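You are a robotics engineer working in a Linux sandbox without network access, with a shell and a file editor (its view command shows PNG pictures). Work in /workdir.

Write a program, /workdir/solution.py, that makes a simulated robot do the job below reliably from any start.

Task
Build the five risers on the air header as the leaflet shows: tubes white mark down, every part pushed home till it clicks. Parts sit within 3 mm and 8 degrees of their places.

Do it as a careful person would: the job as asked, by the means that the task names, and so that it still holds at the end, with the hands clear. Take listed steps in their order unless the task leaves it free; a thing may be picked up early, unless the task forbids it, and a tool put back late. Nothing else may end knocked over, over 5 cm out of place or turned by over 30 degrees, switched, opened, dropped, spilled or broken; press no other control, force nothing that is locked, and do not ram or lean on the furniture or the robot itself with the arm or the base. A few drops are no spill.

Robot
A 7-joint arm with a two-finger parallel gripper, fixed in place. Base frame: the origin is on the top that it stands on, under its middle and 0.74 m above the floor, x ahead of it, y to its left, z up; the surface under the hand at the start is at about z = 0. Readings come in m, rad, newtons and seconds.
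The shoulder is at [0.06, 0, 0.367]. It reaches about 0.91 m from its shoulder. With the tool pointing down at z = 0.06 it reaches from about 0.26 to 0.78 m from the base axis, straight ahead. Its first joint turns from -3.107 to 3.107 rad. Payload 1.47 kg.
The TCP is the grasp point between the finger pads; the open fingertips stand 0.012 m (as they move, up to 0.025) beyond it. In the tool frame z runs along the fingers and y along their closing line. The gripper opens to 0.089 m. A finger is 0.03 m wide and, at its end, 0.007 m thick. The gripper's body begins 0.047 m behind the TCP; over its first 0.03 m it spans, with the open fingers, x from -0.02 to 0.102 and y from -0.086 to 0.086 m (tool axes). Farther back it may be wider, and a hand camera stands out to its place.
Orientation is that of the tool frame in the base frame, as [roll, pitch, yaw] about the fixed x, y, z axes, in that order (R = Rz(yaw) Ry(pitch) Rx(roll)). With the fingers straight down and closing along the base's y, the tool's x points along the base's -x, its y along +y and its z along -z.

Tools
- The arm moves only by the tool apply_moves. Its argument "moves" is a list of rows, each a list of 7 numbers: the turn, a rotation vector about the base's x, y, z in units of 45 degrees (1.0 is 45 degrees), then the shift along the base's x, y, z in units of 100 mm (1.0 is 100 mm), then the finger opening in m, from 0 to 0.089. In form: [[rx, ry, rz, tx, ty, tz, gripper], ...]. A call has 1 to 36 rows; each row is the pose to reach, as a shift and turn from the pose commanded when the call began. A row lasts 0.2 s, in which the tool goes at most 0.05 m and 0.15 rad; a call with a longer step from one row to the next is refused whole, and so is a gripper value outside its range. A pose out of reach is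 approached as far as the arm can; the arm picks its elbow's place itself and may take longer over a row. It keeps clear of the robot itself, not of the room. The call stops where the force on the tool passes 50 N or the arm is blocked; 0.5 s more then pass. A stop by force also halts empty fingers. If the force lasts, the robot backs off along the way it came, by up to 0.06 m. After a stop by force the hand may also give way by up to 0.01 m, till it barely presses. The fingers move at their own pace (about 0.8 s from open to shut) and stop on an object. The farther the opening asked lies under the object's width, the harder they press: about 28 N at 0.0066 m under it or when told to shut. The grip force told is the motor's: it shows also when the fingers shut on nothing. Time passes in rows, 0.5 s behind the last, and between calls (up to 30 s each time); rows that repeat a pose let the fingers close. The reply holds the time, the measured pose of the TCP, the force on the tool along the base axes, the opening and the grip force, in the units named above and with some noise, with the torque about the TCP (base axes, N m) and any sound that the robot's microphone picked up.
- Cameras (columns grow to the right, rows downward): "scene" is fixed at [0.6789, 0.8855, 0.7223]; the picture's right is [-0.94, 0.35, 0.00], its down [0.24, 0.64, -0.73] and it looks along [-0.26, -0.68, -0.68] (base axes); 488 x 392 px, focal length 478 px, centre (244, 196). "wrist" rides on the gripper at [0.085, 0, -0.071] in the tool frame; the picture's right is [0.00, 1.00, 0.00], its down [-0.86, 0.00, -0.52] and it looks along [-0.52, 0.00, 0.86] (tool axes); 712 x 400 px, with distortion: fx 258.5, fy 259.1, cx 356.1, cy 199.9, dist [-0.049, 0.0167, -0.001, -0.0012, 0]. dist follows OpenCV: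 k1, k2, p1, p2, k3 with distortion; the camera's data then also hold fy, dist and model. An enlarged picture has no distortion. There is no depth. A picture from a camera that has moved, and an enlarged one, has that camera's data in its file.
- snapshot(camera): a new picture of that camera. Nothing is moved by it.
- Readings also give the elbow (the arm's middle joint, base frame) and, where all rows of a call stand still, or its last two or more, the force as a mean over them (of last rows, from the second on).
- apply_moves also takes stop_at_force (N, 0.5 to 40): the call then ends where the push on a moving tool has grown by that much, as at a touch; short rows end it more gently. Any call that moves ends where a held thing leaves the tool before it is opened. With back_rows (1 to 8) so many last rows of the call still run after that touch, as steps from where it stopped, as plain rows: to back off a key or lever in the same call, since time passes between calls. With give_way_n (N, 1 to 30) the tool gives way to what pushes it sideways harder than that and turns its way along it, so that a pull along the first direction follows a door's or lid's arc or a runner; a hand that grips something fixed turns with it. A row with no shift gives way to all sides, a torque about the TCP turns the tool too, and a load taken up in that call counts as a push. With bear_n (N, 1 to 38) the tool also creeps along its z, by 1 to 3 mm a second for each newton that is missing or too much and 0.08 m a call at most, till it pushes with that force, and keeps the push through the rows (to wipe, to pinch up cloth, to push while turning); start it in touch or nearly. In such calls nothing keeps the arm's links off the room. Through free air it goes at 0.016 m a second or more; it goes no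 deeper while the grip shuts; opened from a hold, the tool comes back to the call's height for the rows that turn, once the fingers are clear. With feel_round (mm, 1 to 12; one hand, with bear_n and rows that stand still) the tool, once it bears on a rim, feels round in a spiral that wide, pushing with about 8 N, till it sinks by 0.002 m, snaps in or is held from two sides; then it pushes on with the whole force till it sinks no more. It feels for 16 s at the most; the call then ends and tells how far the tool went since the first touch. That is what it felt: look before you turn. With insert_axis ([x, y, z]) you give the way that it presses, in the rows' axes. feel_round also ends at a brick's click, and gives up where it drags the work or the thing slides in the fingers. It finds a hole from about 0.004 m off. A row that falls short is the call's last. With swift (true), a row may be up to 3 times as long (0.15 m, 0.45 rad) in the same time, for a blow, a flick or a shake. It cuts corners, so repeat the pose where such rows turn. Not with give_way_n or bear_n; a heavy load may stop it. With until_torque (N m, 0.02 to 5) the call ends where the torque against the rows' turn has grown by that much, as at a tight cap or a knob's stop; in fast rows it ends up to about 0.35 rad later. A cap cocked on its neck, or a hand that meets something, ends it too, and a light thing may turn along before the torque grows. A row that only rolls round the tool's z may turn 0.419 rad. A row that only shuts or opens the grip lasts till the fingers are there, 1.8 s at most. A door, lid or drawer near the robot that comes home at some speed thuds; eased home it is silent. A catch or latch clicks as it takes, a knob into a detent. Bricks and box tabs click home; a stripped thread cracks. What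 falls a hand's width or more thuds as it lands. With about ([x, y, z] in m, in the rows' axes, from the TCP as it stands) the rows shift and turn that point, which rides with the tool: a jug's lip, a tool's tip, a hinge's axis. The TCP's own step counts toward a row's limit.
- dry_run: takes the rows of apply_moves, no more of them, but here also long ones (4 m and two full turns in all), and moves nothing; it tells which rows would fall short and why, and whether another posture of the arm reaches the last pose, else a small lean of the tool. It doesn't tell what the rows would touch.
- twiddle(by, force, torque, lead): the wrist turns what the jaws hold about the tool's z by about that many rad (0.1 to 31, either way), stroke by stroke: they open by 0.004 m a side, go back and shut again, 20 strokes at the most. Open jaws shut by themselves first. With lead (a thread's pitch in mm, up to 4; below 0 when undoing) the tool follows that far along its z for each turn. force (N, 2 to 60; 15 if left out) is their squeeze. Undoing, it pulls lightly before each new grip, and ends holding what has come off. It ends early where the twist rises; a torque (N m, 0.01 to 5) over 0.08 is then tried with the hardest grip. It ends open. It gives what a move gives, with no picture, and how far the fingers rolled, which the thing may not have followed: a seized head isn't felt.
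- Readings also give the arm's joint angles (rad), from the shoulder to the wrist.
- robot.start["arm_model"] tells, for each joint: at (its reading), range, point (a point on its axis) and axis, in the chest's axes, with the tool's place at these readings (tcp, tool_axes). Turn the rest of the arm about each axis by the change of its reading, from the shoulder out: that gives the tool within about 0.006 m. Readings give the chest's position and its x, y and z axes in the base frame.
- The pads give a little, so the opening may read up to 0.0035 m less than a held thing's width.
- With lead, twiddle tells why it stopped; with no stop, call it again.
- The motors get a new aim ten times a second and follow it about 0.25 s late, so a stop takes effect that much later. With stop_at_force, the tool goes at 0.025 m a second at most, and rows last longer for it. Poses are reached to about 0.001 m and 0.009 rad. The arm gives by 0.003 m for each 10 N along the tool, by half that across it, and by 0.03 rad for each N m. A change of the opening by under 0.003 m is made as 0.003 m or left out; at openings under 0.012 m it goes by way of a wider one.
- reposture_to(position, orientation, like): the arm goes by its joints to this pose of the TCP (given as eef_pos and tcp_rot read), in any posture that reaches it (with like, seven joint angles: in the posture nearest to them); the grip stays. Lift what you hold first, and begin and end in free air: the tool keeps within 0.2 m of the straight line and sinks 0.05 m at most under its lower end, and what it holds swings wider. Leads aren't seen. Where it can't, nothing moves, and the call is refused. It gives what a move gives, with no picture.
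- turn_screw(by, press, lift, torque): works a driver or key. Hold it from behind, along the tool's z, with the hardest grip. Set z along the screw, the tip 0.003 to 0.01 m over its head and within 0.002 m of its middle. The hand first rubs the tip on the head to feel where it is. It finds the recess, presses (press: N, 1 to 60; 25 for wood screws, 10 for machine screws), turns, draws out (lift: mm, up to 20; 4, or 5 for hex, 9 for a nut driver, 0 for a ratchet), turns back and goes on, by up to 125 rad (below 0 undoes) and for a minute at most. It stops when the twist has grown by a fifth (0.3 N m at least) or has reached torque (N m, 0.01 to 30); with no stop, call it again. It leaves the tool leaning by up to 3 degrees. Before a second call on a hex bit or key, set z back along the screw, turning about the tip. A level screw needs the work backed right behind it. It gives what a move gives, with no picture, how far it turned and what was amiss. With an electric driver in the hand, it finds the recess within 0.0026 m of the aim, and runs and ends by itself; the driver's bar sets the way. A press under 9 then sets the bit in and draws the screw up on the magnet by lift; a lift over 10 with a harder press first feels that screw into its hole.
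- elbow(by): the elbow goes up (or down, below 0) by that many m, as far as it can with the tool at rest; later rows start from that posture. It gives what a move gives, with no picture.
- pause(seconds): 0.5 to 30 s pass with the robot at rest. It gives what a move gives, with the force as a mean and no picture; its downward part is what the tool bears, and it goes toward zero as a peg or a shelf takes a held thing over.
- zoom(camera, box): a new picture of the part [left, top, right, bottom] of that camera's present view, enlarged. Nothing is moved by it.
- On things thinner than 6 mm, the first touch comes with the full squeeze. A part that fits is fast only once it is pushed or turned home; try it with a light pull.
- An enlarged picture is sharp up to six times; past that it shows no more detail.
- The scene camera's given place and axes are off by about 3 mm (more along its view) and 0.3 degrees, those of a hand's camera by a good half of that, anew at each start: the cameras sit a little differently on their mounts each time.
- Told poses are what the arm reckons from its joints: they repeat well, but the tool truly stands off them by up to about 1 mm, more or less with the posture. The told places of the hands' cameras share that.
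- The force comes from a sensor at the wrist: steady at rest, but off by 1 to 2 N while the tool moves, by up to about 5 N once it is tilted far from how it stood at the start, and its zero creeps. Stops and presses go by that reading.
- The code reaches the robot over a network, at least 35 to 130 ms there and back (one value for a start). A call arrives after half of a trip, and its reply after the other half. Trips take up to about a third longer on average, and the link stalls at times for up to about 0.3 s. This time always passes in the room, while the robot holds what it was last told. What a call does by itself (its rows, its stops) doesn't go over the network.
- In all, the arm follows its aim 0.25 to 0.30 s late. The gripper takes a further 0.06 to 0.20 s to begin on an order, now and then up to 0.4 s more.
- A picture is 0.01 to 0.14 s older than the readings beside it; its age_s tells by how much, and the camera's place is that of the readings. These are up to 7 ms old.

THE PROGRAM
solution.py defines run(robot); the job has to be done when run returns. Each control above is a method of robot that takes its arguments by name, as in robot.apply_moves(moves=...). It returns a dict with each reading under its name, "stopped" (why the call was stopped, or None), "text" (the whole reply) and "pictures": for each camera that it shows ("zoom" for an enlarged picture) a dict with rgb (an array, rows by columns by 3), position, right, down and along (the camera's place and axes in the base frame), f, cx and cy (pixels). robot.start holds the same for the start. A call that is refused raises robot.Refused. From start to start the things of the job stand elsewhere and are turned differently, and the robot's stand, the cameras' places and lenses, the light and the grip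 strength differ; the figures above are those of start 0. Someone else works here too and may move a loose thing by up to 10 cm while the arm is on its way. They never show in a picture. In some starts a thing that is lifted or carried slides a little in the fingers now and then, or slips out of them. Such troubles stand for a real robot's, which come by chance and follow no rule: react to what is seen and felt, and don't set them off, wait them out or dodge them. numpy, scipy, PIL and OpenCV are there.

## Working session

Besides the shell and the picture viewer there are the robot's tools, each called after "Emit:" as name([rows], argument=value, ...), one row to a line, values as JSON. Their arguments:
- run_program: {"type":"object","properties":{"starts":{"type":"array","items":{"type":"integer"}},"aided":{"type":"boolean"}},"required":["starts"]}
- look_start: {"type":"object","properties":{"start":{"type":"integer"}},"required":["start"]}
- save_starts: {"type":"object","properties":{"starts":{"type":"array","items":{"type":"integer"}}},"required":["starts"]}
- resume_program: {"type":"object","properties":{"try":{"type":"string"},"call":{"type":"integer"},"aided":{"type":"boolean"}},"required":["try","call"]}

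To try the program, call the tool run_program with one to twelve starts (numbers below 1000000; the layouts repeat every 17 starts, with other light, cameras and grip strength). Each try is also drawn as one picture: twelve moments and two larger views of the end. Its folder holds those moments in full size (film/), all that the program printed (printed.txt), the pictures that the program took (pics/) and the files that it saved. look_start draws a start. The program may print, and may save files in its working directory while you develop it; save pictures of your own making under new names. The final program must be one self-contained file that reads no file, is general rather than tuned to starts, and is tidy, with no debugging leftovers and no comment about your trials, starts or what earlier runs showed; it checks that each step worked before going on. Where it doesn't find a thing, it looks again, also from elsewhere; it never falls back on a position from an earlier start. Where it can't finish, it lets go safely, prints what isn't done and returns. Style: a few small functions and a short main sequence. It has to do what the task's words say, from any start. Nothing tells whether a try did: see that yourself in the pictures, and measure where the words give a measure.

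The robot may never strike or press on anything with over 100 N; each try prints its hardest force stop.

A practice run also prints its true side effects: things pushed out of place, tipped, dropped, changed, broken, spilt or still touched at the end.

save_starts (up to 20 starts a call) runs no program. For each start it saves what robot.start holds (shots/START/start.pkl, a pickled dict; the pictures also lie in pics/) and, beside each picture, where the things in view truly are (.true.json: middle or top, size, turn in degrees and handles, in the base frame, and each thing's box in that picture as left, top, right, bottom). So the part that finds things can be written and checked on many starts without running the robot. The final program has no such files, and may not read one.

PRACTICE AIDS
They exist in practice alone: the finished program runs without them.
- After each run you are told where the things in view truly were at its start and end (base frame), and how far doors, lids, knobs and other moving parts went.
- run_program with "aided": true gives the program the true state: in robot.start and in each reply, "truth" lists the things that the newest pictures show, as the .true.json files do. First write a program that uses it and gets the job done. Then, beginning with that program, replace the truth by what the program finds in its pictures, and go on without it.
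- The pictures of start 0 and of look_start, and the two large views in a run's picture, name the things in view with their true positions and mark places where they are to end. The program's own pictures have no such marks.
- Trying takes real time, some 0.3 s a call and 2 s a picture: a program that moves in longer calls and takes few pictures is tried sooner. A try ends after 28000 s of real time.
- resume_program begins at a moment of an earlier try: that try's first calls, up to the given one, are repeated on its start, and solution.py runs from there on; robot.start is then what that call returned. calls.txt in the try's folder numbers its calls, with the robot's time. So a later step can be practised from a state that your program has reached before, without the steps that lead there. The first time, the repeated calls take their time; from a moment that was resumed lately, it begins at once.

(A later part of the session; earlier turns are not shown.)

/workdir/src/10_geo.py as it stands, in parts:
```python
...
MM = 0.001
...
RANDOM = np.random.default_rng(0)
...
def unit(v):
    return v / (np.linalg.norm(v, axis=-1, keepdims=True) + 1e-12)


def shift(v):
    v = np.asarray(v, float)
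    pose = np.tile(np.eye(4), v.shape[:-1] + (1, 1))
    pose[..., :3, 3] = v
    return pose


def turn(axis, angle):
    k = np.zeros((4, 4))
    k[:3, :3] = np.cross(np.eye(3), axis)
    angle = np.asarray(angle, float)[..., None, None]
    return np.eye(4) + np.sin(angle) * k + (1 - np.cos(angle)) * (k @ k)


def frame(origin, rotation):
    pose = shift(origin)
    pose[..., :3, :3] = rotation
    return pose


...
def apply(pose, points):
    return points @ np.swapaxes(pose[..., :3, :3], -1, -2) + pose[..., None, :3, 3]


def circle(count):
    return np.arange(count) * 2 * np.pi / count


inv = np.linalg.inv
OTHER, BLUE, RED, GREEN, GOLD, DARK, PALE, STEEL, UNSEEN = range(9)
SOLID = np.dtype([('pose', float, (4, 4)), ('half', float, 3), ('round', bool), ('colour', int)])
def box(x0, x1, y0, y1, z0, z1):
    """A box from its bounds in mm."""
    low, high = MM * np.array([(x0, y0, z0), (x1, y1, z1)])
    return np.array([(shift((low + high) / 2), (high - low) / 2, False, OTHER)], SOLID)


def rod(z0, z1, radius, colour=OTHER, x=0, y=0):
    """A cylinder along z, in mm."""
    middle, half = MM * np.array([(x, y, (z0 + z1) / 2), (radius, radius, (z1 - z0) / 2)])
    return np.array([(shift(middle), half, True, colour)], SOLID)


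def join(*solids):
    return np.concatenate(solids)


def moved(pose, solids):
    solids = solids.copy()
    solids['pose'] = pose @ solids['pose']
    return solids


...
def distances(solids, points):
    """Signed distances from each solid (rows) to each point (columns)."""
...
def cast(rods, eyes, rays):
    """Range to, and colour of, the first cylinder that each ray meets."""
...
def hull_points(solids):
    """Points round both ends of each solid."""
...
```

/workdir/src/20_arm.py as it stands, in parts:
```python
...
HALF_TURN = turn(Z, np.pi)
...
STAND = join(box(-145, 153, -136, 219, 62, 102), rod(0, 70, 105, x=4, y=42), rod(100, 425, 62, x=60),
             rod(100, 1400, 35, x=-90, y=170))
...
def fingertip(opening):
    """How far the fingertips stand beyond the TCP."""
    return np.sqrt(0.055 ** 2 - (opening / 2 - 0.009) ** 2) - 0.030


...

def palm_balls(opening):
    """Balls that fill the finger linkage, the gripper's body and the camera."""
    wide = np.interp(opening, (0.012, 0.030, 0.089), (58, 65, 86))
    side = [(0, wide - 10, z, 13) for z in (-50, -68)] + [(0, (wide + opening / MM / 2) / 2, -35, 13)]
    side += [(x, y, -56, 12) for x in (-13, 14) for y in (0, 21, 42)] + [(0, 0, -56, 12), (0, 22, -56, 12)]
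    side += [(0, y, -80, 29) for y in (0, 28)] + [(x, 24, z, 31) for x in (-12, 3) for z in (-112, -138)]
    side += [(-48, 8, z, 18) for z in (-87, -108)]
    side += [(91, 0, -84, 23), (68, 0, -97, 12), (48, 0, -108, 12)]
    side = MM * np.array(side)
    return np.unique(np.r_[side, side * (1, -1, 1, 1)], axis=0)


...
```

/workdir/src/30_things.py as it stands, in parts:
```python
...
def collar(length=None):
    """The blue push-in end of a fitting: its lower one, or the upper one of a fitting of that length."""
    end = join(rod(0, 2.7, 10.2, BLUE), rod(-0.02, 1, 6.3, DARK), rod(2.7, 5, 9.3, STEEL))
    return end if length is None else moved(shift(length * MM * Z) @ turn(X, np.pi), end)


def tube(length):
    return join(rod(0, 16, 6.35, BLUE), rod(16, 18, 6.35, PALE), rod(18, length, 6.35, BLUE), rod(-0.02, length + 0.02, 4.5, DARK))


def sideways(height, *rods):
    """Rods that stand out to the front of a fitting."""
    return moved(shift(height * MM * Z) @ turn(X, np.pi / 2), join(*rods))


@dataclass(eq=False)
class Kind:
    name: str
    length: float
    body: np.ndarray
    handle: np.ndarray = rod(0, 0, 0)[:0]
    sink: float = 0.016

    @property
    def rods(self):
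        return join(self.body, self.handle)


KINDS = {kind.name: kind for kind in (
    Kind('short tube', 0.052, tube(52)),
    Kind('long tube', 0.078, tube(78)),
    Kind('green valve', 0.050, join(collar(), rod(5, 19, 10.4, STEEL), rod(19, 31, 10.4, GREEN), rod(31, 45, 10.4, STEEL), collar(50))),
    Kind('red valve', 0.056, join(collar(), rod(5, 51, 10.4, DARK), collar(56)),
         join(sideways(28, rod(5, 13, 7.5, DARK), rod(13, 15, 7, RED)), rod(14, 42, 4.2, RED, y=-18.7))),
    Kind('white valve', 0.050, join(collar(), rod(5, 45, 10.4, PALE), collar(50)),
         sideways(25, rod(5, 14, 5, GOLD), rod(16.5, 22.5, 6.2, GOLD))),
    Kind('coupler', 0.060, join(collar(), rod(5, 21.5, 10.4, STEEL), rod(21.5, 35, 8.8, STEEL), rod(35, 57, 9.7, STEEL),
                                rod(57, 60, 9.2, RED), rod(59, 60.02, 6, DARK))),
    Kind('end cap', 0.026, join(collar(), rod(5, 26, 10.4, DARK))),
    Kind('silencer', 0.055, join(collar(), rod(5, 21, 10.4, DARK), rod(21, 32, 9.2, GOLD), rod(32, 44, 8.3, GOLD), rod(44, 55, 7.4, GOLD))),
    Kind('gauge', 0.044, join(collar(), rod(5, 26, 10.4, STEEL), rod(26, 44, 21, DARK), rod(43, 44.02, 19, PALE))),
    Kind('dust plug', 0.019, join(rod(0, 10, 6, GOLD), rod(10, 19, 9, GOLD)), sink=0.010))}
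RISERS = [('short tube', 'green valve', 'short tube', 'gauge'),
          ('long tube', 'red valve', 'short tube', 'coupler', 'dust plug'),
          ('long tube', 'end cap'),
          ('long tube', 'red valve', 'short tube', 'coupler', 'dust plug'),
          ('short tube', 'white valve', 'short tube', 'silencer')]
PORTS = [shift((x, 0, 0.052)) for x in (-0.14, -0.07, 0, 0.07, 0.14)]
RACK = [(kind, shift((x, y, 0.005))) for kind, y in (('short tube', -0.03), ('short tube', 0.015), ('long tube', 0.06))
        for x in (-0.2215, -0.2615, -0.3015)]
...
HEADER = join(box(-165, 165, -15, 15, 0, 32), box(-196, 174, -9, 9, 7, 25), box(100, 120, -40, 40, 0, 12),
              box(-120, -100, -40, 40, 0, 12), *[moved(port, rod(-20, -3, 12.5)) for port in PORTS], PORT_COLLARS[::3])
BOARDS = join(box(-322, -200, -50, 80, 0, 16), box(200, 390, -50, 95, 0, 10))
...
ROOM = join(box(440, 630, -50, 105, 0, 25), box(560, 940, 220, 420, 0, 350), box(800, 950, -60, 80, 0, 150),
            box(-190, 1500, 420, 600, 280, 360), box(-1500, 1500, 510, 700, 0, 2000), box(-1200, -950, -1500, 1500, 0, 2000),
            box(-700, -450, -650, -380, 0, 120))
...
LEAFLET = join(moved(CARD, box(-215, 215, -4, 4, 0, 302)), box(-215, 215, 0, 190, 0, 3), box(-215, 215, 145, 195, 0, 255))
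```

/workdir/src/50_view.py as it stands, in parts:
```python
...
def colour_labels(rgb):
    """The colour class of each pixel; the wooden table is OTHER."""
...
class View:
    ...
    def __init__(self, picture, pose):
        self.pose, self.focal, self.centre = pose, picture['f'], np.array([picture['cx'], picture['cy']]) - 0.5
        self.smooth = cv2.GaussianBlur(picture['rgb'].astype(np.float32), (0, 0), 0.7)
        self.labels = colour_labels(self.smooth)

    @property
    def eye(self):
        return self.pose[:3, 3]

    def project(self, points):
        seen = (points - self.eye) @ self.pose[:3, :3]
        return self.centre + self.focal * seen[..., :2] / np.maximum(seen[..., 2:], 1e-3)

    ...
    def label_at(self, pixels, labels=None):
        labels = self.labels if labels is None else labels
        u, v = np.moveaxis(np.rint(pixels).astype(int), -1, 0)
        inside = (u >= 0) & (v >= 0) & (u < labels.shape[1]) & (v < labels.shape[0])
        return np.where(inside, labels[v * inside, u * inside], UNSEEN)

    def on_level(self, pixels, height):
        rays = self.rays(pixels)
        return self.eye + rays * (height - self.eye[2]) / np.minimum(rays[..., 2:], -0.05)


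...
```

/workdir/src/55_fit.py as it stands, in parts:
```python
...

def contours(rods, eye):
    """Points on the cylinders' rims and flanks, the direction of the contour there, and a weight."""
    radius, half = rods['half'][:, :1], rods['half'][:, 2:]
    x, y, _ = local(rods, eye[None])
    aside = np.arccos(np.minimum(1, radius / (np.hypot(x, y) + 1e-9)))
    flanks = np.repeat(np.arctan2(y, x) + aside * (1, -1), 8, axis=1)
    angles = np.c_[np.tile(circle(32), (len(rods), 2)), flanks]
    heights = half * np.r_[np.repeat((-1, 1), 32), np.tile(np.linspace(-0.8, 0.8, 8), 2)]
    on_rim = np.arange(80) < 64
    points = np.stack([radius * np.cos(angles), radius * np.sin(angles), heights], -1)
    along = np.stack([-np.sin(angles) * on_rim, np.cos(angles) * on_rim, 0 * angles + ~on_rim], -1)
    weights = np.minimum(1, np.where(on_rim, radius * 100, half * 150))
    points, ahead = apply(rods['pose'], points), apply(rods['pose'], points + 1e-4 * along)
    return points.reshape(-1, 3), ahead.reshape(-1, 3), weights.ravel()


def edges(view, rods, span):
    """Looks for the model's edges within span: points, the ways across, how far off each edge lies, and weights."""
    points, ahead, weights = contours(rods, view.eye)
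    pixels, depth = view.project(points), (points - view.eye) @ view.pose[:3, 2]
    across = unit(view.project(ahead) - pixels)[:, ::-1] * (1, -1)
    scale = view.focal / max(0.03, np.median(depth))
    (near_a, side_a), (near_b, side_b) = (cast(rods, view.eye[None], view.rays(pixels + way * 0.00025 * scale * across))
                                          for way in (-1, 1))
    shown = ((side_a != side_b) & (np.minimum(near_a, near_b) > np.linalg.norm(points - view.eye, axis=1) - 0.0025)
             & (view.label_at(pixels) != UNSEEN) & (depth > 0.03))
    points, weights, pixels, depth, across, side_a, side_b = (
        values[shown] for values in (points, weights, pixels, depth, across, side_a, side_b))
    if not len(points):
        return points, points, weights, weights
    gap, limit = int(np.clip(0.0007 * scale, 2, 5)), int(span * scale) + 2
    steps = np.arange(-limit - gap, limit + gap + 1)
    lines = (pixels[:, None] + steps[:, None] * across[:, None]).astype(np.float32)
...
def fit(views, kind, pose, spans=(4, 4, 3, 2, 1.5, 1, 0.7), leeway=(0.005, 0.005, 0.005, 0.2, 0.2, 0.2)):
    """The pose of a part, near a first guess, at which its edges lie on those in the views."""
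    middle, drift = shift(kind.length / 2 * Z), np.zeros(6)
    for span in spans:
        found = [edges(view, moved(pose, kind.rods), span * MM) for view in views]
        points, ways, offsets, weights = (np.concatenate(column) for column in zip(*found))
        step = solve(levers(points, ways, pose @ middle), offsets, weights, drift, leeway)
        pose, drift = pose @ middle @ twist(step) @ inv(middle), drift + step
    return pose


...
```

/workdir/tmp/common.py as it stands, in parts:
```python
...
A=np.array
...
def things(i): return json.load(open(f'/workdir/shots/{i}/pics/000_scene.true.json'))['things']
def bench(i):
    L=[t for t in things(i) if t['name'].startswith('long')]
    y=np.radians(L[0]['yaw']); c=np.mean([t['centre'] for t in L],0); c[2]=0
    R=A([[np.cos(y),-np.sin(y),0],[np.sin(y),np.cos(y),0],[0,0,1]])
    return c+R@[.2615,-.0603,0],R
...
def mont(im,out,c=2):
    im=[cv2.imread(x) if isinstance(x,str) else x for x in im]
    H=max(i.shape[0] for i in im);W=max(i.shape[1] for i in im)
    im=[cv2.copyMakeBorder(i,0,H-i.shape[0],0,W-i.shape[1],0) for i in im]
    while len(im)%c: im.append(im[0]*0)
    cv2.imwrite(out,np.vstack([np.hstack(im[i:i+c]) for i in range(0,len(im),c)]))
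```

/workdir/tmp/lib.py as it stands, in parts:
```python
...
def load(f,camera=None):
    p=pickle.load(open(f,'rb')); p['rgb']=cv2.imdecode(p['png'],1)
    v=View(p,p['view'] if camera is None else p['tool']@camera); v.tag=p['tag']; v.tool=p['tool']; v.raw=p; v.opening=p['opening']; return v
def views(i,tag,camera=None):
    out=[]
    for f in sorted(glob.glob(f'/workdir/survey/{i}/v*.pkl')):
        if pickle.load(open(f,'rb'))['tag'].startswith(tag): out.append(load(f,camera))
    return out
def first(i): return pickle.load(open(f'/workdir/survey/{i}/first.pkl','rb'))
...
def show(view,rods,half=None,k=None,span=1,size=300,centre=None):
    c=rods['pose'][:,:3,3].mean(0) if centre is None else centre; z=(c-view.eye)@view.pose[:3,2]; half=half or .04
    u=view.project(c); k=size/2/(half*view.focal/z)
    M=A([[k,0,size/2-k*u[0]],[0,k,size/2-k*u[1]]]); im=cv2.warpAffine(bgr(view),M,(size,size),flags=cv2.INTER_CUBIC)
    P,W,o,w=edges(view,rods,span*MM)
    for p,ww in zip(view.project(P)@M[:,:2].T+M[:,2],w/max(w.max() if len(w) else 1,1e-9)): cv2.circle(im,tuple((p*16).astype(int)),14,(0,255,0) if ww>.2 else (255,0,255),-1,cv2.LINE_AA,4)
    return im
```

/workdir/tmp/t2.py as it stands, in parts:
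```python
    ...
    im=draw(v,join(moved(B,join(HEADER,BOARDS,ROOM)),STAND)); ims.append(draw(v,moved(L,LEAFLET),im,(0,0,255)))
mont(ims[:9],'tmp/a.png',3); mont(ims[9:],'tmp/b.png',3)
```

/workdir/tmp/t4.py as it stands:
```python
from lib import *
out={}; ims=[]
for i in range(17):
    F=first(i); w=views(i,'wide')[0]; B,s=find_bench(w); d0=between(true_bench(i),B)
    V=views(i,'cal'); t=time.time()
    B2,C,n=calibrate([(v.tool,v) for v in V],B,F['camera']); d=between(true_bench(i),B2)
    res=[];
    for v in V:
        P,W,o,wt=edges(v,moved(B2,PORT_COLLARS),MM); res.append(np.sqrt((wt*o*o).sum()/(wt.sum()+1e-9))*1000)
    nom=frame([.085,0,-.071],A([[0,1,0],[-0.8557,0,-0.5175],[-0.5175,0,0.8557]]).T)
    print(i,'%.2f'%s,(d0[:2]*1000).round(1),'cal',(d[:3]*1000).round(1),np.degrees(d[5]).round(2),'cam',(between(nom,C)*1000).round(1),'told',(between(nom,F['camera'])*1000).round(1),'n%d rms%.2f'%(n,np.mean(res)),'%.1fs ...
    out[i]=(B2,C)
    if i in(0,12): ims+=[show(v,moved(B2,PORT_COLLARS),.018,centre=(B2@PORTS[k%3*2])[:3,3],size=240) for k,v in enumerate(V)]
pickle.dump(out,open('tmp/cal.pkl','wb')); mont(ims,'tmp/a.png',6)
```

View /workdir/tmp/a.png

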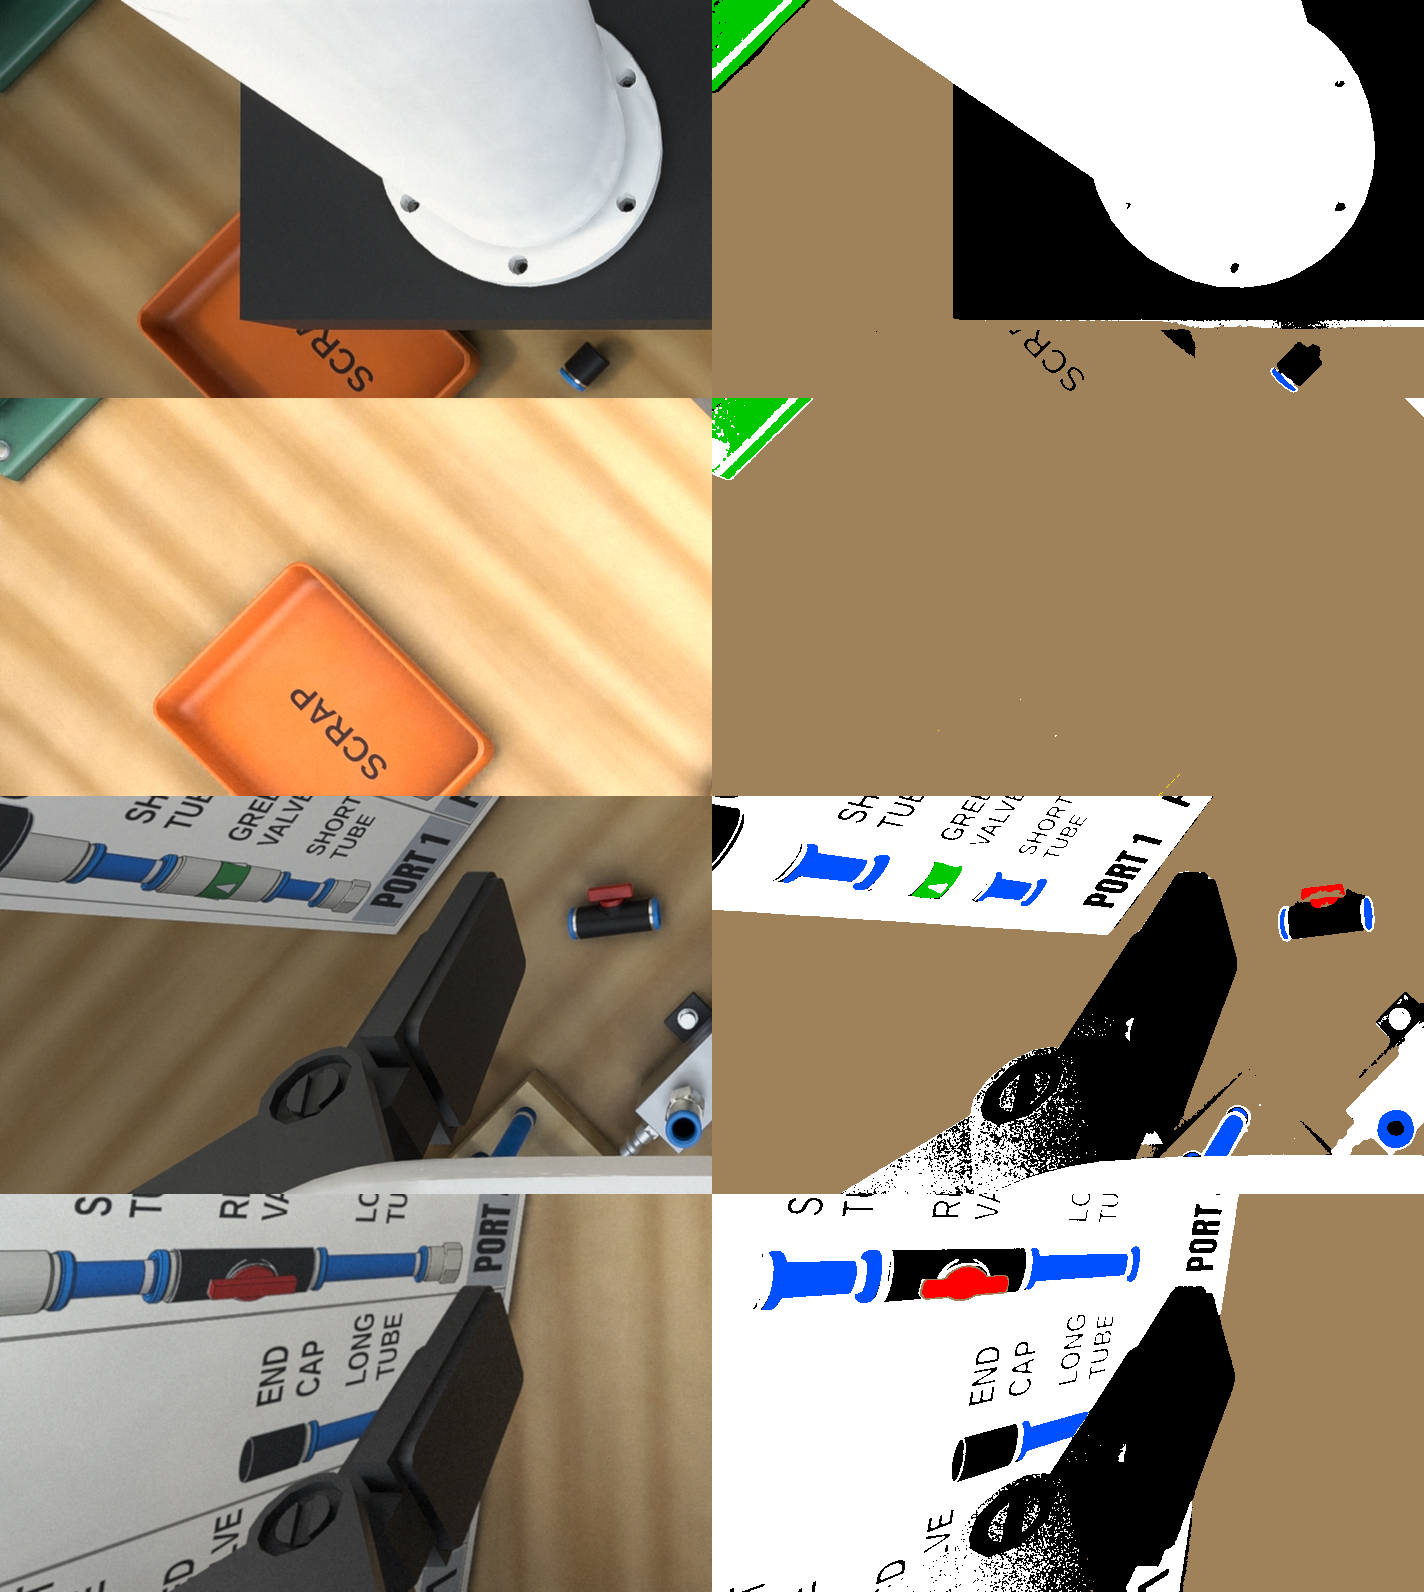

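```bash
cd /workdir; python3 - <<'E'
s=open('src/30_things.py').read()
a=s.index('@dataclass'); b=s.index('KINDS = ')
s=s[:a]+'''class Kind:
    """A kind of part: its length, its round body, its handle if any, and how deep it sinks onto the part below."""

    def __init__(self, name, length, body, handle=None, sink=0.016):
        self.name, self.length, self.body, self.handle, self.sink = name, length, body, handle, sink
        self.rods = body if handle is None else join(body, handle)


'''+s[b:]
open('src/30_things.py','w').write(s)
E
sed -i '/^from dataclasses/d' src/10_geo.py; python3 tmp/t4.py
```

```text
0 1.00 [-1.7  4.4] cal [-1.   0.1 -0.4] 0.07 cam [-0.2 -0.2  3.3 -5.2  2.5 -2.2] told [-1.   0.1 -0.6  2.2 -0.1 -1.5] n282 rms0.23 0.2s
1 1.00 [1.  2.8] cal [-0.6  0.8 -0.6] -0.05 cam [ 1.8  1.2  0.3  0.5 -0.7  1.8] told [ 0.5 -1.  -0.8  0.4  0.  -0.1] n290 rms0.20 0.2s
2 0.74 [-0.1 -0.6] cal [-0.9  0.  -1.1] 0.23 cam [-2.  -0.5 -1.3  0.1  6.6 -1.7] told [-0.2 -1.  -0.5  1.   0.6 -1.4] n223 rms0.23 0.2s
3 0.58 [-0.2 -0.2] cal [ 0.5 -0.9 -1.4] 0.13 cam [-0.3 -0.3  0.5  2.5 -1.1 -3.7] told [-0.8  0.1 -0.3  0.4 -1.8  1.8] n270 rms0.22 0.2s
4 0.92 [-0.8 -2.1] cal [ 0.2 -0.7 -1.5] 0.23 cam [-1.2  0.7 -0.5 -0.2  1.4 -0.7] told [ 0.4  0.9 -0.4  0.8  0.2  0.3] n262 rms0.24 0.2s
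5 0.74 [-2.  -1.4] cal [-1.   0.4 -0.4] 0.06 cam [-1.6 -0.7  0.6  3.2 -0.  -1.9] told [ 0.2 -1.  -0.4 -2.   0.7 -0.9] n243 rms0.24 0.2s
6 0.97 [-0.  -0.9] cal [-0.8 -1.1 -0.6] -0.12 cam [ 0.1 -0.8 -1.3  0.   6.5 -1.9] told [ 1.  -0.7 -0.7  1.4  1.7 -0.2] n315 rms0.23 0.2s
7 1.00 [0.8 1.3] cal [-0.2 -0.7  2.1] -0.12 cam [ 2.9  1.8 -3.4  1.6  1.5  1.1] told [-0.3  0.7 -0.5 -1.4 -1.1 -0.6] n203 rms0.24 0.2s
8 1.00 [-0.6  0.4] cal [-0.2  0.9  0. ] -0.0 cam [ 0.  -0.2  0.2 -1.4 -0.1 -1.2] told [ 0.6  0.9 -0.5 -0.1 -0.4  1.2] n320 rms0.20 0.2s
9 0.95 [ 1.4 -0.5] cal [-0.6 -0.4 -0.7] -0.15 cam [ 0.5 -1.6  0.1 -1.1  5.   1.5] told [ 0.5 -1.1 -0.4  1.2  0.8  0.6] n256 rms0.21 0.2s
10 0.63 [-0.3  1.1] cal [ 0.1 -1.2 -0.6] 0.2 cam [ 0.6 -0.7  2.4  1.2  1.2 -3.5] told [ 0.7  0.2 -0.4  0.6  0.7  0.1] n305 rms0.20 0.2s
11 1.00 [0.3 0.3] cal [ 0.2 -0.3  0. ] -0.04 cam [-0.   0.3 -0.6  0.   2.5  1.9] told [ 0.8  0.4 -0.2 -0.3  0.2  3.5] n247 rms0.25 0.2s
12 0.95 [0.2 0.1] cal [ 0.3 -0.6 -2.9] -0.13 cam [ 0.8 -1.6  1.5 -3.9  2.2  0.6] told [ 1.4  0.3 -0.7 -1.6 -0.1 -1. ] n225 rms0.22 0.2s
13 0.97 [ 0.3 -1.8] cal [-0.5  0.3  0.6] 0.14 cam [ 1.5  1.4 -0.   1.  -1.   1.6] told [-1.2 -0.  -0.5  2.2  1.1 -0.2] n258 rms0.25 0.2s
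14 1.00 [1.4 5.3] cal [-0.4  1.7 -2.1] 0.16 cam [ 0.5  1.2  0.2 -2.3  1.  -2.5] told [-1.2  0.2 -0.4 -0.3 -0.  -0.6] n259 rms0.21 0.2s
15 0.97 [ 1.1 -0.2] cal [ 0.3 -1.2 -0.6] -0.06 cam [ 0.2  0.3 -0.3  0.8  6.3  1.7] told [ 0.3 -0.9 -0.4 -1.1 -1.   1.2] n246 rms0.22 0.2s
16 1.00 [-1.6 -0.1] cal [-0.6  0.5 -1.3] -0.08 cam [ 1.8  0.9 -2.2  3.9 -0.9 -0.9] told [ 0.2 -1.1 -0.6 -0.6 -0.7 -1. ] n284 rms0.22 0.3s
```

View /workdir/tmp/a.png

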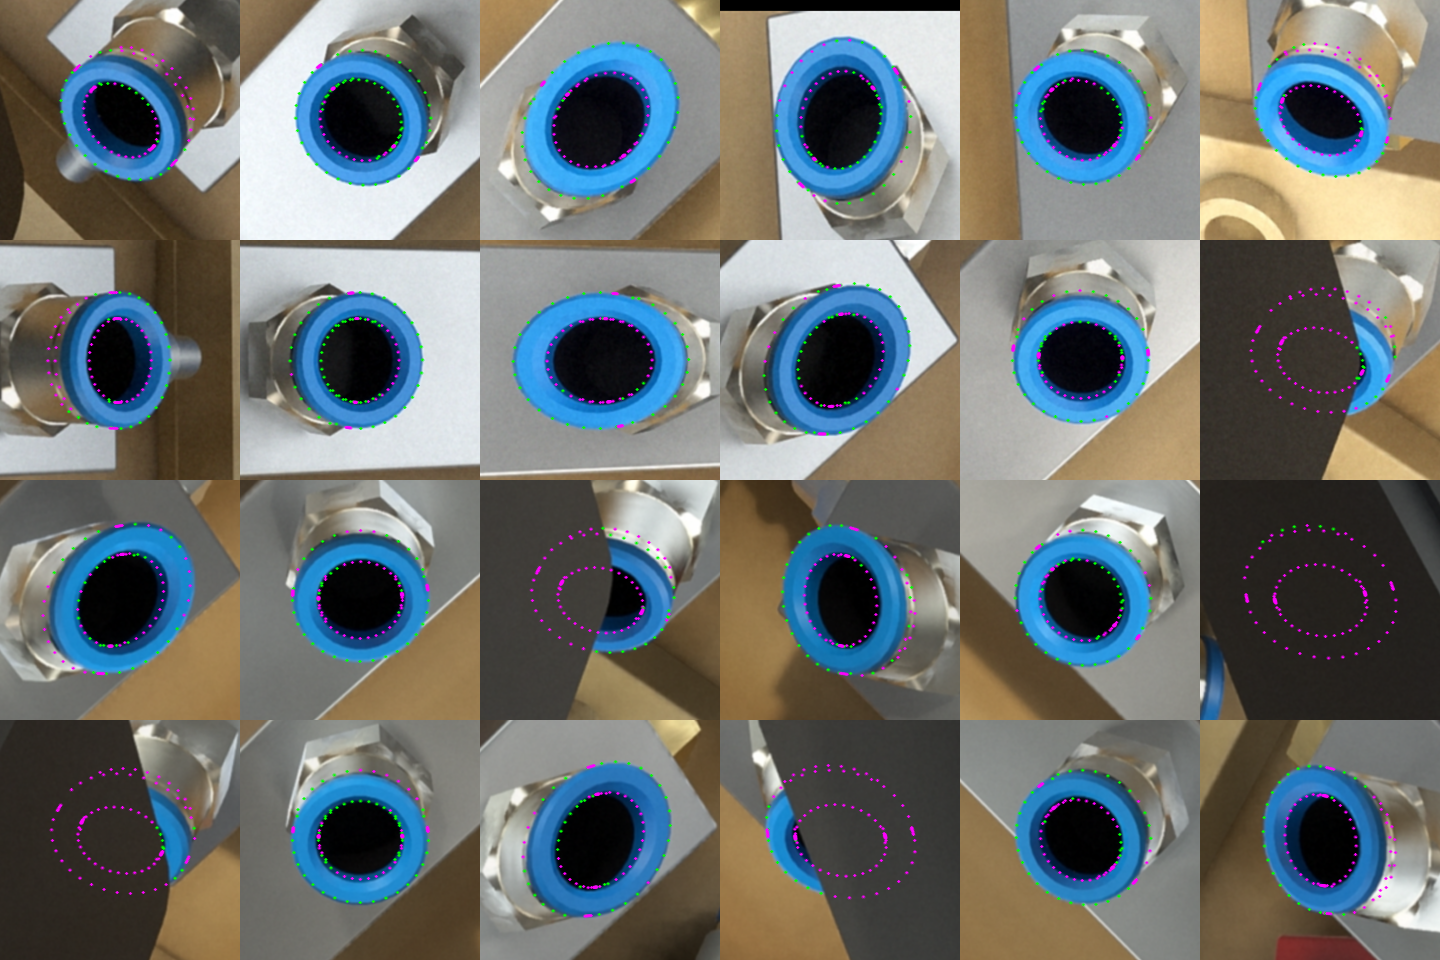

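```bash
cd /workdir; python3 - <<'E'
s=open('src/10_geo.py').read()
s=s.replace("OTHER, BLUE, RED, GREEN, GOLD, DARK, PALE, STEEL, UNSEEN = range(9)","OTHER, BLUE, RED, GREEN, GOLD, DARK, PALE, UNSEEN = range(8)\nSTEEL, BORE = 7, 8")
open('src/10_geo.py','w').write(s)
s=open('src/55_fit.py').read()
a=s.index('#                  OTHER'); b=s.index('def contours')
s=s[:a]+'''#                    OTHER BLUE RED GREEN GOLD DARK PALE UNSEEN
MATCHES = np.array([[1.0, 0.2, 0.3, 0.3, 0.3, 0.8, 0.7, 0],      # OTHER
                    [0.0, 1.0, 0.0, 0.0, 0.0, 0.1, 0.1, 0],      # BLUE
                    [0.1, 0.0, 1.0, 0.0, 0.0, 0.1, 0.0, 0],      # RED
                    [0.0, 0.0, 0.0, 1.0, 0.0, 0.1, 0.4, 0],      # GREEN
                    [0.3, 0.0, 0.0, 0.0, 1.0, 0.1, 0.1, 0],      # GOLD
                    [0.1, 0.1, 0.1, 0.0, 0.0, 1.0, 0.3, 0],      # DARK
                    [0.3, 0.0, 0.0, 0.0, 0.0, 0.0, 1.0, 0],      # PALE
                    [0.45, 0.1, 0.0, 0.0, 0.2, 0.35, 1.0, 0],    # STEEL
                    [0.1, 0.8, 0.6, 0.0, 0.0, 1.0, 0.3, 0]])     # BORE


'''+s[b:]
s=s.replace("shown = ((side_a != side_b) & (","shown = ((side_a != side_b) & (np.maximum(side_a, side_b) != BORE)\n             & (")
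open('src/55_fit.py','w').write(s)
s=open('src/30_things.py').read()
s=s.replace("rod(-0.02, 1, 6.3, DARK)","rod(-0.02, 1, 6.3, BORE)").replace("4.5, DARK)","4.5, BORE)").replace("rod(59, 60.02, 6, DARK)","rod(59, 60.02, 6, BORE)")
open('src/30_things.py','w').write(s)
E
cat > tmp/t5.py <<'E'
from lib import *
cal=pickle.load(open('tmp/cal.pkl','rb'))
D=[]
for i in (0,1,6,8,10,15):
    B,C=cal[i]
    for k,v in enumerate(views(i,'cal',C)):
        P=B@PORTS[k%3*2]
        if (v.label_at(v.project(apply(P,.0085*np.c_[np.cos(circle(16)),np.sin(circle(16)),np.zeros(16)])))==BLUE).all(): D.append((v,P))
print(len(D))
def test(r,c,t):
    K=Kind('x',0,moved(turn(X,np.pi),join(rod(c,t-c,r,BLUE),rod(0,t,r-c,BLUE),rod(-.02,1,6.3,BORE),rod(t,9,9.0,STEEL))))
    e=[];d=[]
    for v,P in D:
        Q=fit([v],K,P,(1.5,1,.7,.7),(.005,)*3+(1e-5,)*3); p,W,o,w=edges(v,moved(Q,K.rods),.7*MM); e.append(np.sqrt((w*o*o).sum()/w.sum())); d.append(np.linalg.norm(Q[:3,3]-v.eye)/np.linalg.norm(P[:3,3]-v.eye))
    print(r,c,t,'rms %.3f'%(np.mean(e)*1000),'range ratio %.4f sd %.4f'%(np.mean(d),np.std(d)))
for c in (0.01,.3,.6,.9):
    for t in (2.4,2.8,3.2): test(10.2,c,t)
E
python3 tmp/t5.py
```

```text
64
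10.2 0.01 2.4 rms 0.086 range ratio 1.0051 sd 0.0066
10.2 0.01 2.8 rms 0.096 range ratio 1.0080 sd 0.0077
10.2 0.01 3.2 rms 0.099 range ratio 1.0085 sd 0.0051
10.2 0.3 2.4 rms 0.096 range ratio 0.9938 sd 0.0044
10.2 0.3 2.8 rms 0.099 range ratio 0.9991 sd 0.0068
10.2 0.3 3.2 rms 0.109 range ratio 1.0033 sd 0.0093
10.2 0.6 2.4 rms 0.106 range ratio 0.9884 sd 0.0045
10.2 0.6 2.8 rms 0.090 range ratio 0.9930 sd 0.0024
10.2 0.6 3.2 rms 0.082 range ratio 0.9977 sd 0.0038
10.2 0.9 2.4 rms 0.148 range ratio 0.9816 sd 0.0061
10.2 0.9 2.8 rms 0.122 range ratio 0.9858 sd 0.0049
10.2 0.9 3.2 rms 0.100 range ratio 0.9899 sd 0.0027
```

```bash
cd /workdir; python3 - <<'E'
s=open('src/30_things.py').read()
s=s.replace("end = join(rod(0, 2.7, 10.2, BLUE), rod(-0.02, 1, 6.3, BORE), rod(2.7, 5, 9.3, STEEL))","end = join(rod(0.6, 2.4, 10.25, BLUE), rod(0, 3, 9.65, BLUE), rod(-0.02, 1, 6.3, BORE), rod(3, 5, 9.3, STEEL))")
s=s.replace("PORT_COLLARS[::3])","*[moved(port, rod(-3, 0, 10.3)) for port in PORTS])")
a=s.index('class Kind'); b=s.index('KINDS = ')
s=s[:a]+'''class Kind:
    """A kind of part.

    sink is how far it overlaps the part below, lean the tilt of its axis when it lies, mark the height of a
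    white mark that tells its ends apart, and beacons the colours and heights by which it is first noticed.
    """

    def __init__(self, name, length, body, handle=None, sink=16, lean=90, mark=None, beacons=((BLUE, 1.5),)):
        self.name, self.body, self.handle, self.beacons = name, body, handle, beacons
        self.length, self.sink, self.lean, self.mark = length * MM, sink * MM, np.radians(lean), mark and mark * MM
        self.rods = body if handle is None else join(body, handle)
        self.middle = shift(self.length / 2 * Z)
        self.end_for_end = self.middle @ turn(Y, np.pi) @ inv(self.middle)

    def resting(self, headings):
        """Poses in which it lies, at these headings, or stands on either end, on the level z = 0."""
        poses = np.r_[turn(Z, headings) @ turn(Y, self.lean), turn(Y, (0, np.pi))]
        lowest = apply(poses, hull_points(self.body).reshape(-1, 3))[..., 2].min(1)
        return shift(-lowest[:, None] * Z) @ poses


class Part:
    def __init__(self, kind, pose):
        self.kind, self.pose, self.flipped = kind, pose, False

    @property
    def rods(self):
        return moved(self.pose, self.kind.rods)

    @property
    def middle(self):
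        return (self.pose @ self.kind.middle)[:3, 3]


'''+s[b:]
a=s.index('KINDS = '); b=s.index('RISERS = ')
s=s[:a]+'''KINDS = {kind.name: kind for kind in (
    Kind('short tube', 52, tube(52), mark=17, beacons=((BLUE, 10), (BLUE, 26))),
    Kind('long tube', 78, tube(78), mark=17, beacons=((BLUE, 10), (BLUE, 39))),
    Kind('green valve', 50, join(collar(), rod(5, 19, 10.4, STEEL), rod(19, 31, 10.4, GREEN), rod(31, 45, 10.4, STEEL),
                                 collar(50)), mark=23),
    Kind('red valve', 56, join(collar(), rod(5, 51, 10.4, DARK), collar(56)),
         join(sideways(28, rod(5, 13, 7.5, DARK), rod(13, 15, 7, RED)), rod(14, 42, 4.2, RED, y=-18.7))),
    Kind('white valve', 50, join(collar(), rod(5, 45, 10.4, PALE), collar(50)),
         sideways(25, rod(5, 14, 5, GOLD), rod(16.5, 22.5, 6.2, GOLD))),
    Kind('coupler', 60, join(collar(), rod(5, 21.5, 10.4, STEEL), rod(21.5, 35, 8.8, STEEL), rod(35, 57, 9.7, STEEL),
                             rod(57, 60, 9.2, RED), rod(59, 60.02, 6, BORE)), beacons=((BLUE, 1.5), (RED, 58.5))),
    Kind('end cap', 26, join(collar(), rod(5, 26, 10.4, DARK))),
    Kind('silencer', 55, join(collar(), rod(5, 21, 10.4, DARK), rod(21, 32, 9.2, GOLD), rod(32, 44, 8.3, GOLD),
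                              rod(44, 55, 7.4, GOLD))),
    Kind('gauge', 44, join(collar(), rod(5, 26, 10.4, STEEL), rod(26, 44, 21, DARK), rod(43, 44.02, 19, PALE)),
         lean=67, beacons=((BLUE, 1.5), (PALE, 44))),
    Kind('dust plug', 19, join(rod(0, 10, 6, GOLD), rod(10, 19, 9, GOLD)), sink=10, beacons=((GOLD, 12),)))}
'''+s[b:]
open('src/30_things.py','w').write(s)
s=open('src/55_fit.py').read()
s=s.replace("middle, drift = shift(kind.length / 2 * Z), np.zeros(6)","middle, drift = kind.middle, np.zeros(6)")
s=s.replace("[0.1, 0.1, 0.1, 0.0, 0.0, 1.0, 0.3, 0],      # DARK","[0.1, 0.1, 0.4, 0.0, 0.0, 1.0, 0.3, 0],      # DARK").replace("[0.3, 0.0, 0.0, 0.0, 0.0, 0.0, 1.0, 0],      # PALE","[0.3, 0.0, 0.0, 0.0, 0.3, 0.1, 1.0, 0],      # PALE")
open('src/55_fit.py','w').write(s)
s=open('src/50_view.py').read()
s=s.replace("""        self.labels = colour_labels(self.smooth)
""","""        self.labels = colour_labels(self.smooth)
        self.unexplained = self.labels.copy()
""")
s=s.replace("""    def on_level(self""","""    def shows(self, point):
        pixel, size = self.project(point), np.array(self.labels.shape[::-1])
        return (np.abs(pixel - size / 2) < size / 2 + 0.02 * self.focal / np.linalg.norm(point - self.eye)).all()

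    def explain(self, solids, margin):
        \"\"\"Marks what the solids, grown by a margin, cover in the picture as known.\"\"\"
        solids = solids.copy()
        solids['half'] += margin
        for points in hull_points(solids):
            points = np.linspace(points[:16], points[16:], 12).reshape(-1, 3)
            points = points[(points - self.eye) @ self.pose[:3, 2] > 0.02]
            if len(points) > 2:
                cv2.fillConvexPoly(self.unexplained, cv2.convexHull(np.rint(self.project(points)).astype(np.int32)), UNSEEN)

    def on_level(self""")
open('src/50_view.py','w').write(s)
E
cat > src/58_find.py <<'E'
# ---------------------------------------------------------------- finding loose parts

TELLING = np.array([0, 2.5, 2.5, 2.5, 1.3, 1, 1, 1, 1])
GAINS = TELLING[:, None] * (2 * MATCHES - 1) * (np.arange(8) != UNSEEN)


def evidence(views, kind, poses, rods=None, fineness=1.0):
    """For each pose, the weighted area (mm2) in which the views agree with the part, and the most that could."""
    rods = kind.rods if rods is None else rods
    radius = np.linalg.norm(hull_points(rods)[..., :2], axis=-1).max()
    lengthwise, crosswise = (np.linspace(-1, 1, 2 * int(n * fineness) + 1)[1::2] for n in (24, radius / 0.0016))
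    agreed, possible = np.zeros((2, len(poses)))
    for view in views:
        eyes = apply(inv(poses), view.eye[None])
        sight = unit(kind.middle[:3, 3] - eyes)
        side = unit(np.cross(sight, Z) + 1e-6 * X)
        extent = kind.length / 2 * np.hypot(sight[..., :1], sight[..., 1:2]) + radius * np.abs(sight[..., 2:])
        aims = (kind.middle[:3, 3] + np.repeat(lengthwise, len(crosswise))[:, None] * extent * np.cross(side, sight)
                + np.tile(crosswise, len(lengthwise))[:, None] * radius * side)
        colours = cast(rods, (eyes + 0 * aims).reshape(-1, 3), unit(aims - eyes).reshape(-1, 3))[1].reshape(len(poses), -1)
        labels = view.label_at(view.project(apply(poses, aims)), view.unexplained)
        area = 4e6 * radius * extent.ravel()
        agreed += area * GAINS[colours, labels].mean(1)
        possible += area * (TELLING[colours] * (labels != UNSEEN)).mean(1)
    return agreed, possible


def polish(views, kind, pose, rounds):
    """Shifts and turns a guess at random, and keeps what agrees best with the views."""
    for spread in 0.6 ** np.arange(rounds):
        steps = spread * RANDOM.normal(size=(50, 6)) * (0.003, 0.003, 0.002, 0.07, 0.07, 0.12)
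        steps[0] = 0
        middle = (pose @ kind.middle)[:3, 3]
        tried = frame(middle + steps[:, :3], Rotation.from_rotvec(steps[:, 3:]).as_matrix()) @ shift(-middle) @ pose
        pose = tried[evidence(views, kind, tried, kind.body, 0.8)[0].argmax()]
    return pose


def with_handle(views, kind, pose):
    """The pose rolled about the part's axis to where its handle is seen."""
    if kind.handle is None:
        return pose
    rolled = pose @ turn(Z, circle(36))
    return rolled[evidence(views, kind, rolled, fineness=1.5)[0].argmax()]


def by_mark(views, kind, pose):
    """The pose, or the same end for end, whichever has the white mark where it belongs."""
    if kind.mark is None:
        return pose
    outward = np.c_[np.cos(circle(90)), np.sin(circle(90)), np.zeros(90)]
    band = outward * kind.body['half'][:, 0].max() + (kind.mark + MM * np.array([-0.5, 0, 0.5]))[:, None, None] * Z
    options, whiteness = (pose, pose @ kind.end_for_end), [0, 0]
    for view, (i, option) in itertools.product(views, enumerate(options)):
        points = apply(option, band)
        facing = (unit(view.eye - points) * (outward @ option[:3, :3].T)).sum(-1)
        red = cv2.remap(view.smooth[..., 0], view.project(points).astype(np.float32), None, cv2.INTER_LINEAR)
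        whiteness[i] += (red * (facing > 0.45)).sum() * view.focal / np.linalg.norm(view.eye - pose[:3, 3])
    return options[int(np.argmax(whiteness))]


def blobs(view, colour, level):
    """Pixels in the middle of unexplained patches of a colour; long patches give several."""
    count, regions, stats, middles = cv2.connectedComponentsWithStats((view.unexplained == colour).astype(np.uint8))
    for i in 1 + np.flatnonzero(stats[1:, 4] > 12):
        per_mm = MM * view.focal / ((view.on_level(middles[i], level) - view.eye) @ view.pose[:3, 2])
        area, size = stats[i, 4] / per_mm ** 2, stats[i, 2:4].max() / per_mm
        if {PALE: 400, GOLD: 40}.get(colour, 8) < area < 2500:
            yield middles[i]
            if colour != PALE and size > 26:
                pixels = np.argwhere(regions == i)[:, ::-1] - middles[i]
                longest = np.linalg.svd(pixels, full_matrices=False)[2][0] * pixels.std(0) @ np.ones(2) * 0 + np.linalg.svd(pixels, full_matrices=False)[2][0]
                spread = (pixels @ longest).std() * longest
                yield from (middles[i] + spread, middles[i] - spread)


def guesses(view, kinds, bench):
    """Parts resting on the bench that would explain the coloured patches in a view."""
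    for colour in {colour for kind in kinds for colour, _ in kind.beacons}:
        for pixel in blobs(view, colour, bench[2, 3] + 0.015):
            spot = apply(inv(bench), view.on_level(pixel[None], bench[2, 3] + 0.02))
            if distances(WORKTOP, spot)[0, 0] > 0:
                continue
            raised = distances(BOARDS, spot * (1, 1, 0))[:, 0] < 0
            level = bench[2, 3] + (2 * BOARDS['half'][:, 2] * raised).max()
            options = []
            for kind, height in [(kind, height) for kind in kinds for c, height in kind.beacons if c == colour]:
                poses = shift(level * Z) @ kind.resting(circle(20))
                beacons = (poses @ shift(height * MM * Z))[:, :3, 3]
                poses = shift(view.on_level(pixel, beacons[:, 2:]) - beacons) @ poses
                agreed = evidence([view], kind, poses, kind.body, 0.7)[0]
                options.append((agreed.max(), kind, poses[agreed.argmax()]))
            for agreed, kind, pose in sorted(options, key=lambda option: -option[0])[:3]:
                if agreed > 0:
                    yield Part(kind, pose)


def agreement(views, part):
    """How much speaks for a part being where it is thought to be: an area per view, and a share up to 1."""
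    views = [view for view in views if view.shows(part.middle)]
    agreed, possible = evidence(views, part.kind, part.pose[None], fineness=1.5)
    return agreed[0], agreed[0] / (possible[0] + 60)


def detect(views, wanted, bench):
    """Finds as many of the wanted kinds as the views show, the clearest first."""
    wanted, parts, found = list(wanted), [], []
    for guess in [guess for view in views for guess in guesses(view, list(dict.fromkeys(wanted)), bench)]:
        near = [view for view in views if view.shows(guess.middle)]
        if not any(guess.kind is part.kind and np.linalg.norm(guess.middle - part.middle) < 0.005 for part in parts):
            guess.pose = polish(near, guess.kind, guess.pose, 1)
            if agreement(near, guess)[1] > 0:
                guess.pose = with_handle(near, guess.kind, polish(near, guess.kind, guess.pose, 3))
                parts.append(guess)
    while parts:
        rated = [(agreement(views, part), part) for part in parts if part.kind in wanted]
        parts = [part for (area, share), part in sorted(rated, key=lambda r: -r[0][0] * r[0][1]) if share > 0.2 and area > 150]
        if parts:
            part = parts.pop(0)
            kind, near = part.kind, [view for view in views if view.shows(part.middle)]
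            part.pose = by_mark(near, kind, fit(near, kind, with_handle(near, kind, fit(near, kind, part.pose))))
            if agreement(near, part)[1] > 0.35:
                if kind.handle is not None and part.pose[2, 0] < 0:
                    part.pose = part.pose @ kind.end_for_end
                found.append(part)
                wanted.remove(kind)
                for view in near:
                    view.explain(part.rods, 0.0012)
    return found


E
python3 - <<'E'
s=open('/workdir/src/58_find.py').read()
s=s.replace("np.linalg.svd(pixels, full_matrices=False)[2][0] * pixels.std(0) @ np.ones(2) * 0 + ","")
open('/workdir/src/58_find.py','w').write(s)
s=open('/workdir/src/30_things.py').read()
s=s.replace("ROOM = ","WORKTOP = box(-600, 800, -320, 500, -100, 100)\nROOM = ")
open('/workdir/src/30_things.py','w').write(s)
s=open('/workdir/src/20_arm.py').read()
s=s.replace('''def palm_balls(''','''def hand_shape(opening):
    """Boxes round what the wrist camera sees of the hand."""
    near, tip = opening / 2 / MM, fingertip(opening) / MM
    finger = join(box(-16, 16, near, near + 14, tip - 40, tip), box(-16, 16, near - 6, near + 20, tip - 54, tip - 36),
                  box(-14, 14, 20, near + 42, -60, tip - 45))
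    return join(finger, moved(HALF_TURN, finger), box(-24, 24, -52, 52, -70, -46))


def palm_balls(''')
open('/workdir/src/20_arm.py','w').write(s)
E
cat > tmp/t6.py <<'E'
from lib import *
cal=pickle.load(open('tmp/cal.pkl','rb'))
NAMES={'green-banded check valve':'green valve','push-in gauge':'gauge','red-handled valve':'red valve','push-in coupler':'coupler','yellow dust plug':'dust plug','black end cap':'end cap'}
def job(i):
    B,C=cal[i]; F=first(i); L=B@inv(F['bench'])@F['leaflet']; V=views(i,'survey',C); t=time.time()
    tubes=[Part(KINDS[k],B@p) for k,p in RACK]
    for v in V:
        v.explain(join(moved(B,join(HEADER,ROOM[1:3])),STAND,moved(v.tool,hand_shape(v.opening)),*[p.rods for p in tubes]),.002); v.explain(moved(L,LEAFLET[:1]),.004)
    wanted=[KINDS[n] for r in RISERS for n in r if 'tube' not in n]
    P=detect(V,wanted,B); out='%d: %d found %.0fs |'%(i,len(P),time.time()-t)
    T=[t for t in things(i) if t['name'] in NAMES]; ims=[]
    for v in V: v.unexplained=v.labels.copy(); v.explain(join(STAND,moved(v.tool,hand_shape(v.opening)),moved(B,HEADER)),.002)
    for p in sorted(P,key=lambda p:p.kind.name):
        c=[t for t in T if NAMES[t['name']]==p.kind.name]; e=min([np.linalg.norm(A(t['centre'])-p.middle) for t in c]) if c else 0
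        tilt=np.degrees(np.arccos(p.pose[2,2]))
        out+=' %s %.2f e%.0f t%.0f z%.0f;'%(p.kind.name[:5],agreement(V,p)[1],e*1000,tilt,p.middle[2]*1000)
        v=max([v for v in V if v.shows(p.middle)],key=lambda v:agreement([v],p)[0]); im=show(v,p.rods,.04,size=160)
        cv2.putText(im,'%d %s'%(i,p.kind.name),(2,12),0,.4,(255,255,255)); ims.append(im)
    while len(ims)<11: ims.append(ims[0]*0)
    return out,ims,[(p.kind.name,p.pose) for p in P]
if __name__=='__main__':
    from multiprocessing import Pool
    S=[int(a) for a in sys.argv[1:]] or range(17)
    with Pool(2) as pool: R=pool.map(job,S,1)
    for r in R: print(r[0])
    mont([im for r in R[:9] for im in r[1]],'tmp/a.png',11)
    if len(R)>9: mont([im for r in R[9:] for im in r[1]],'tmp/b.png',11); pickle.dump([r[2] for r in R],open('tmp/parts.pkl','wb'))
E
export OMP_NUM_THREADS=1 OPENBLAS_NUM_THREADS=1; python3 tmp/t4.py | cut -c1-100 | head -3; python3 tmp/t6.py 0 1
```

```text
0 1.00 [-1.7  4.4] cal [-1.1  0.1  0.6] -0.19 cam [ 0.1 -0.4  3.2 -8.6  1.6  1.6] told [-1.   0.1 -0
1 1.00 [1.  2.8] cal [-0.6  0.8  0.1] -0.03 cam [ 2.   1.1  0.4  0.2 -1.6  1. ] told [ 0.5 -1.  -0.8
2 0.74 [-0.1 -0.6] cal [-0.9  0.  -0.4] 0.23 cam [-1.3 -0.4 -0.8  0.5  2.9 -1.6] told [-0.2 -1.  -0.
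0: 9 found 8s | coupl 0.50 e1 t90 z11; coupl 0.47 e2 t89 z21; dust  0.85 e3 t19 z9; end c 0.69 e2 t92 z12; gauge 0.65 e1 t2 z22; green 0.57 e2 t90 z11; red v 0.78 e8 t91 z11; red v 0.55 e7 t90 z11; white 0.89 e0 t89 z11;
1: 9 found 6s | coupl 0.56 e1 t90 z10; coupl 0.54 e1 t91 z10; dust  0.73 e8 t172 z18; end c 0.77 e1 t92 z10; gauge 0.64 e1 t1 z32; green 0.71 e0 t89 z10; red v 0.81 e7 t90 z10; red v 0.85 e7 t90 z9; white 0.89 e0 t89 z11;
```

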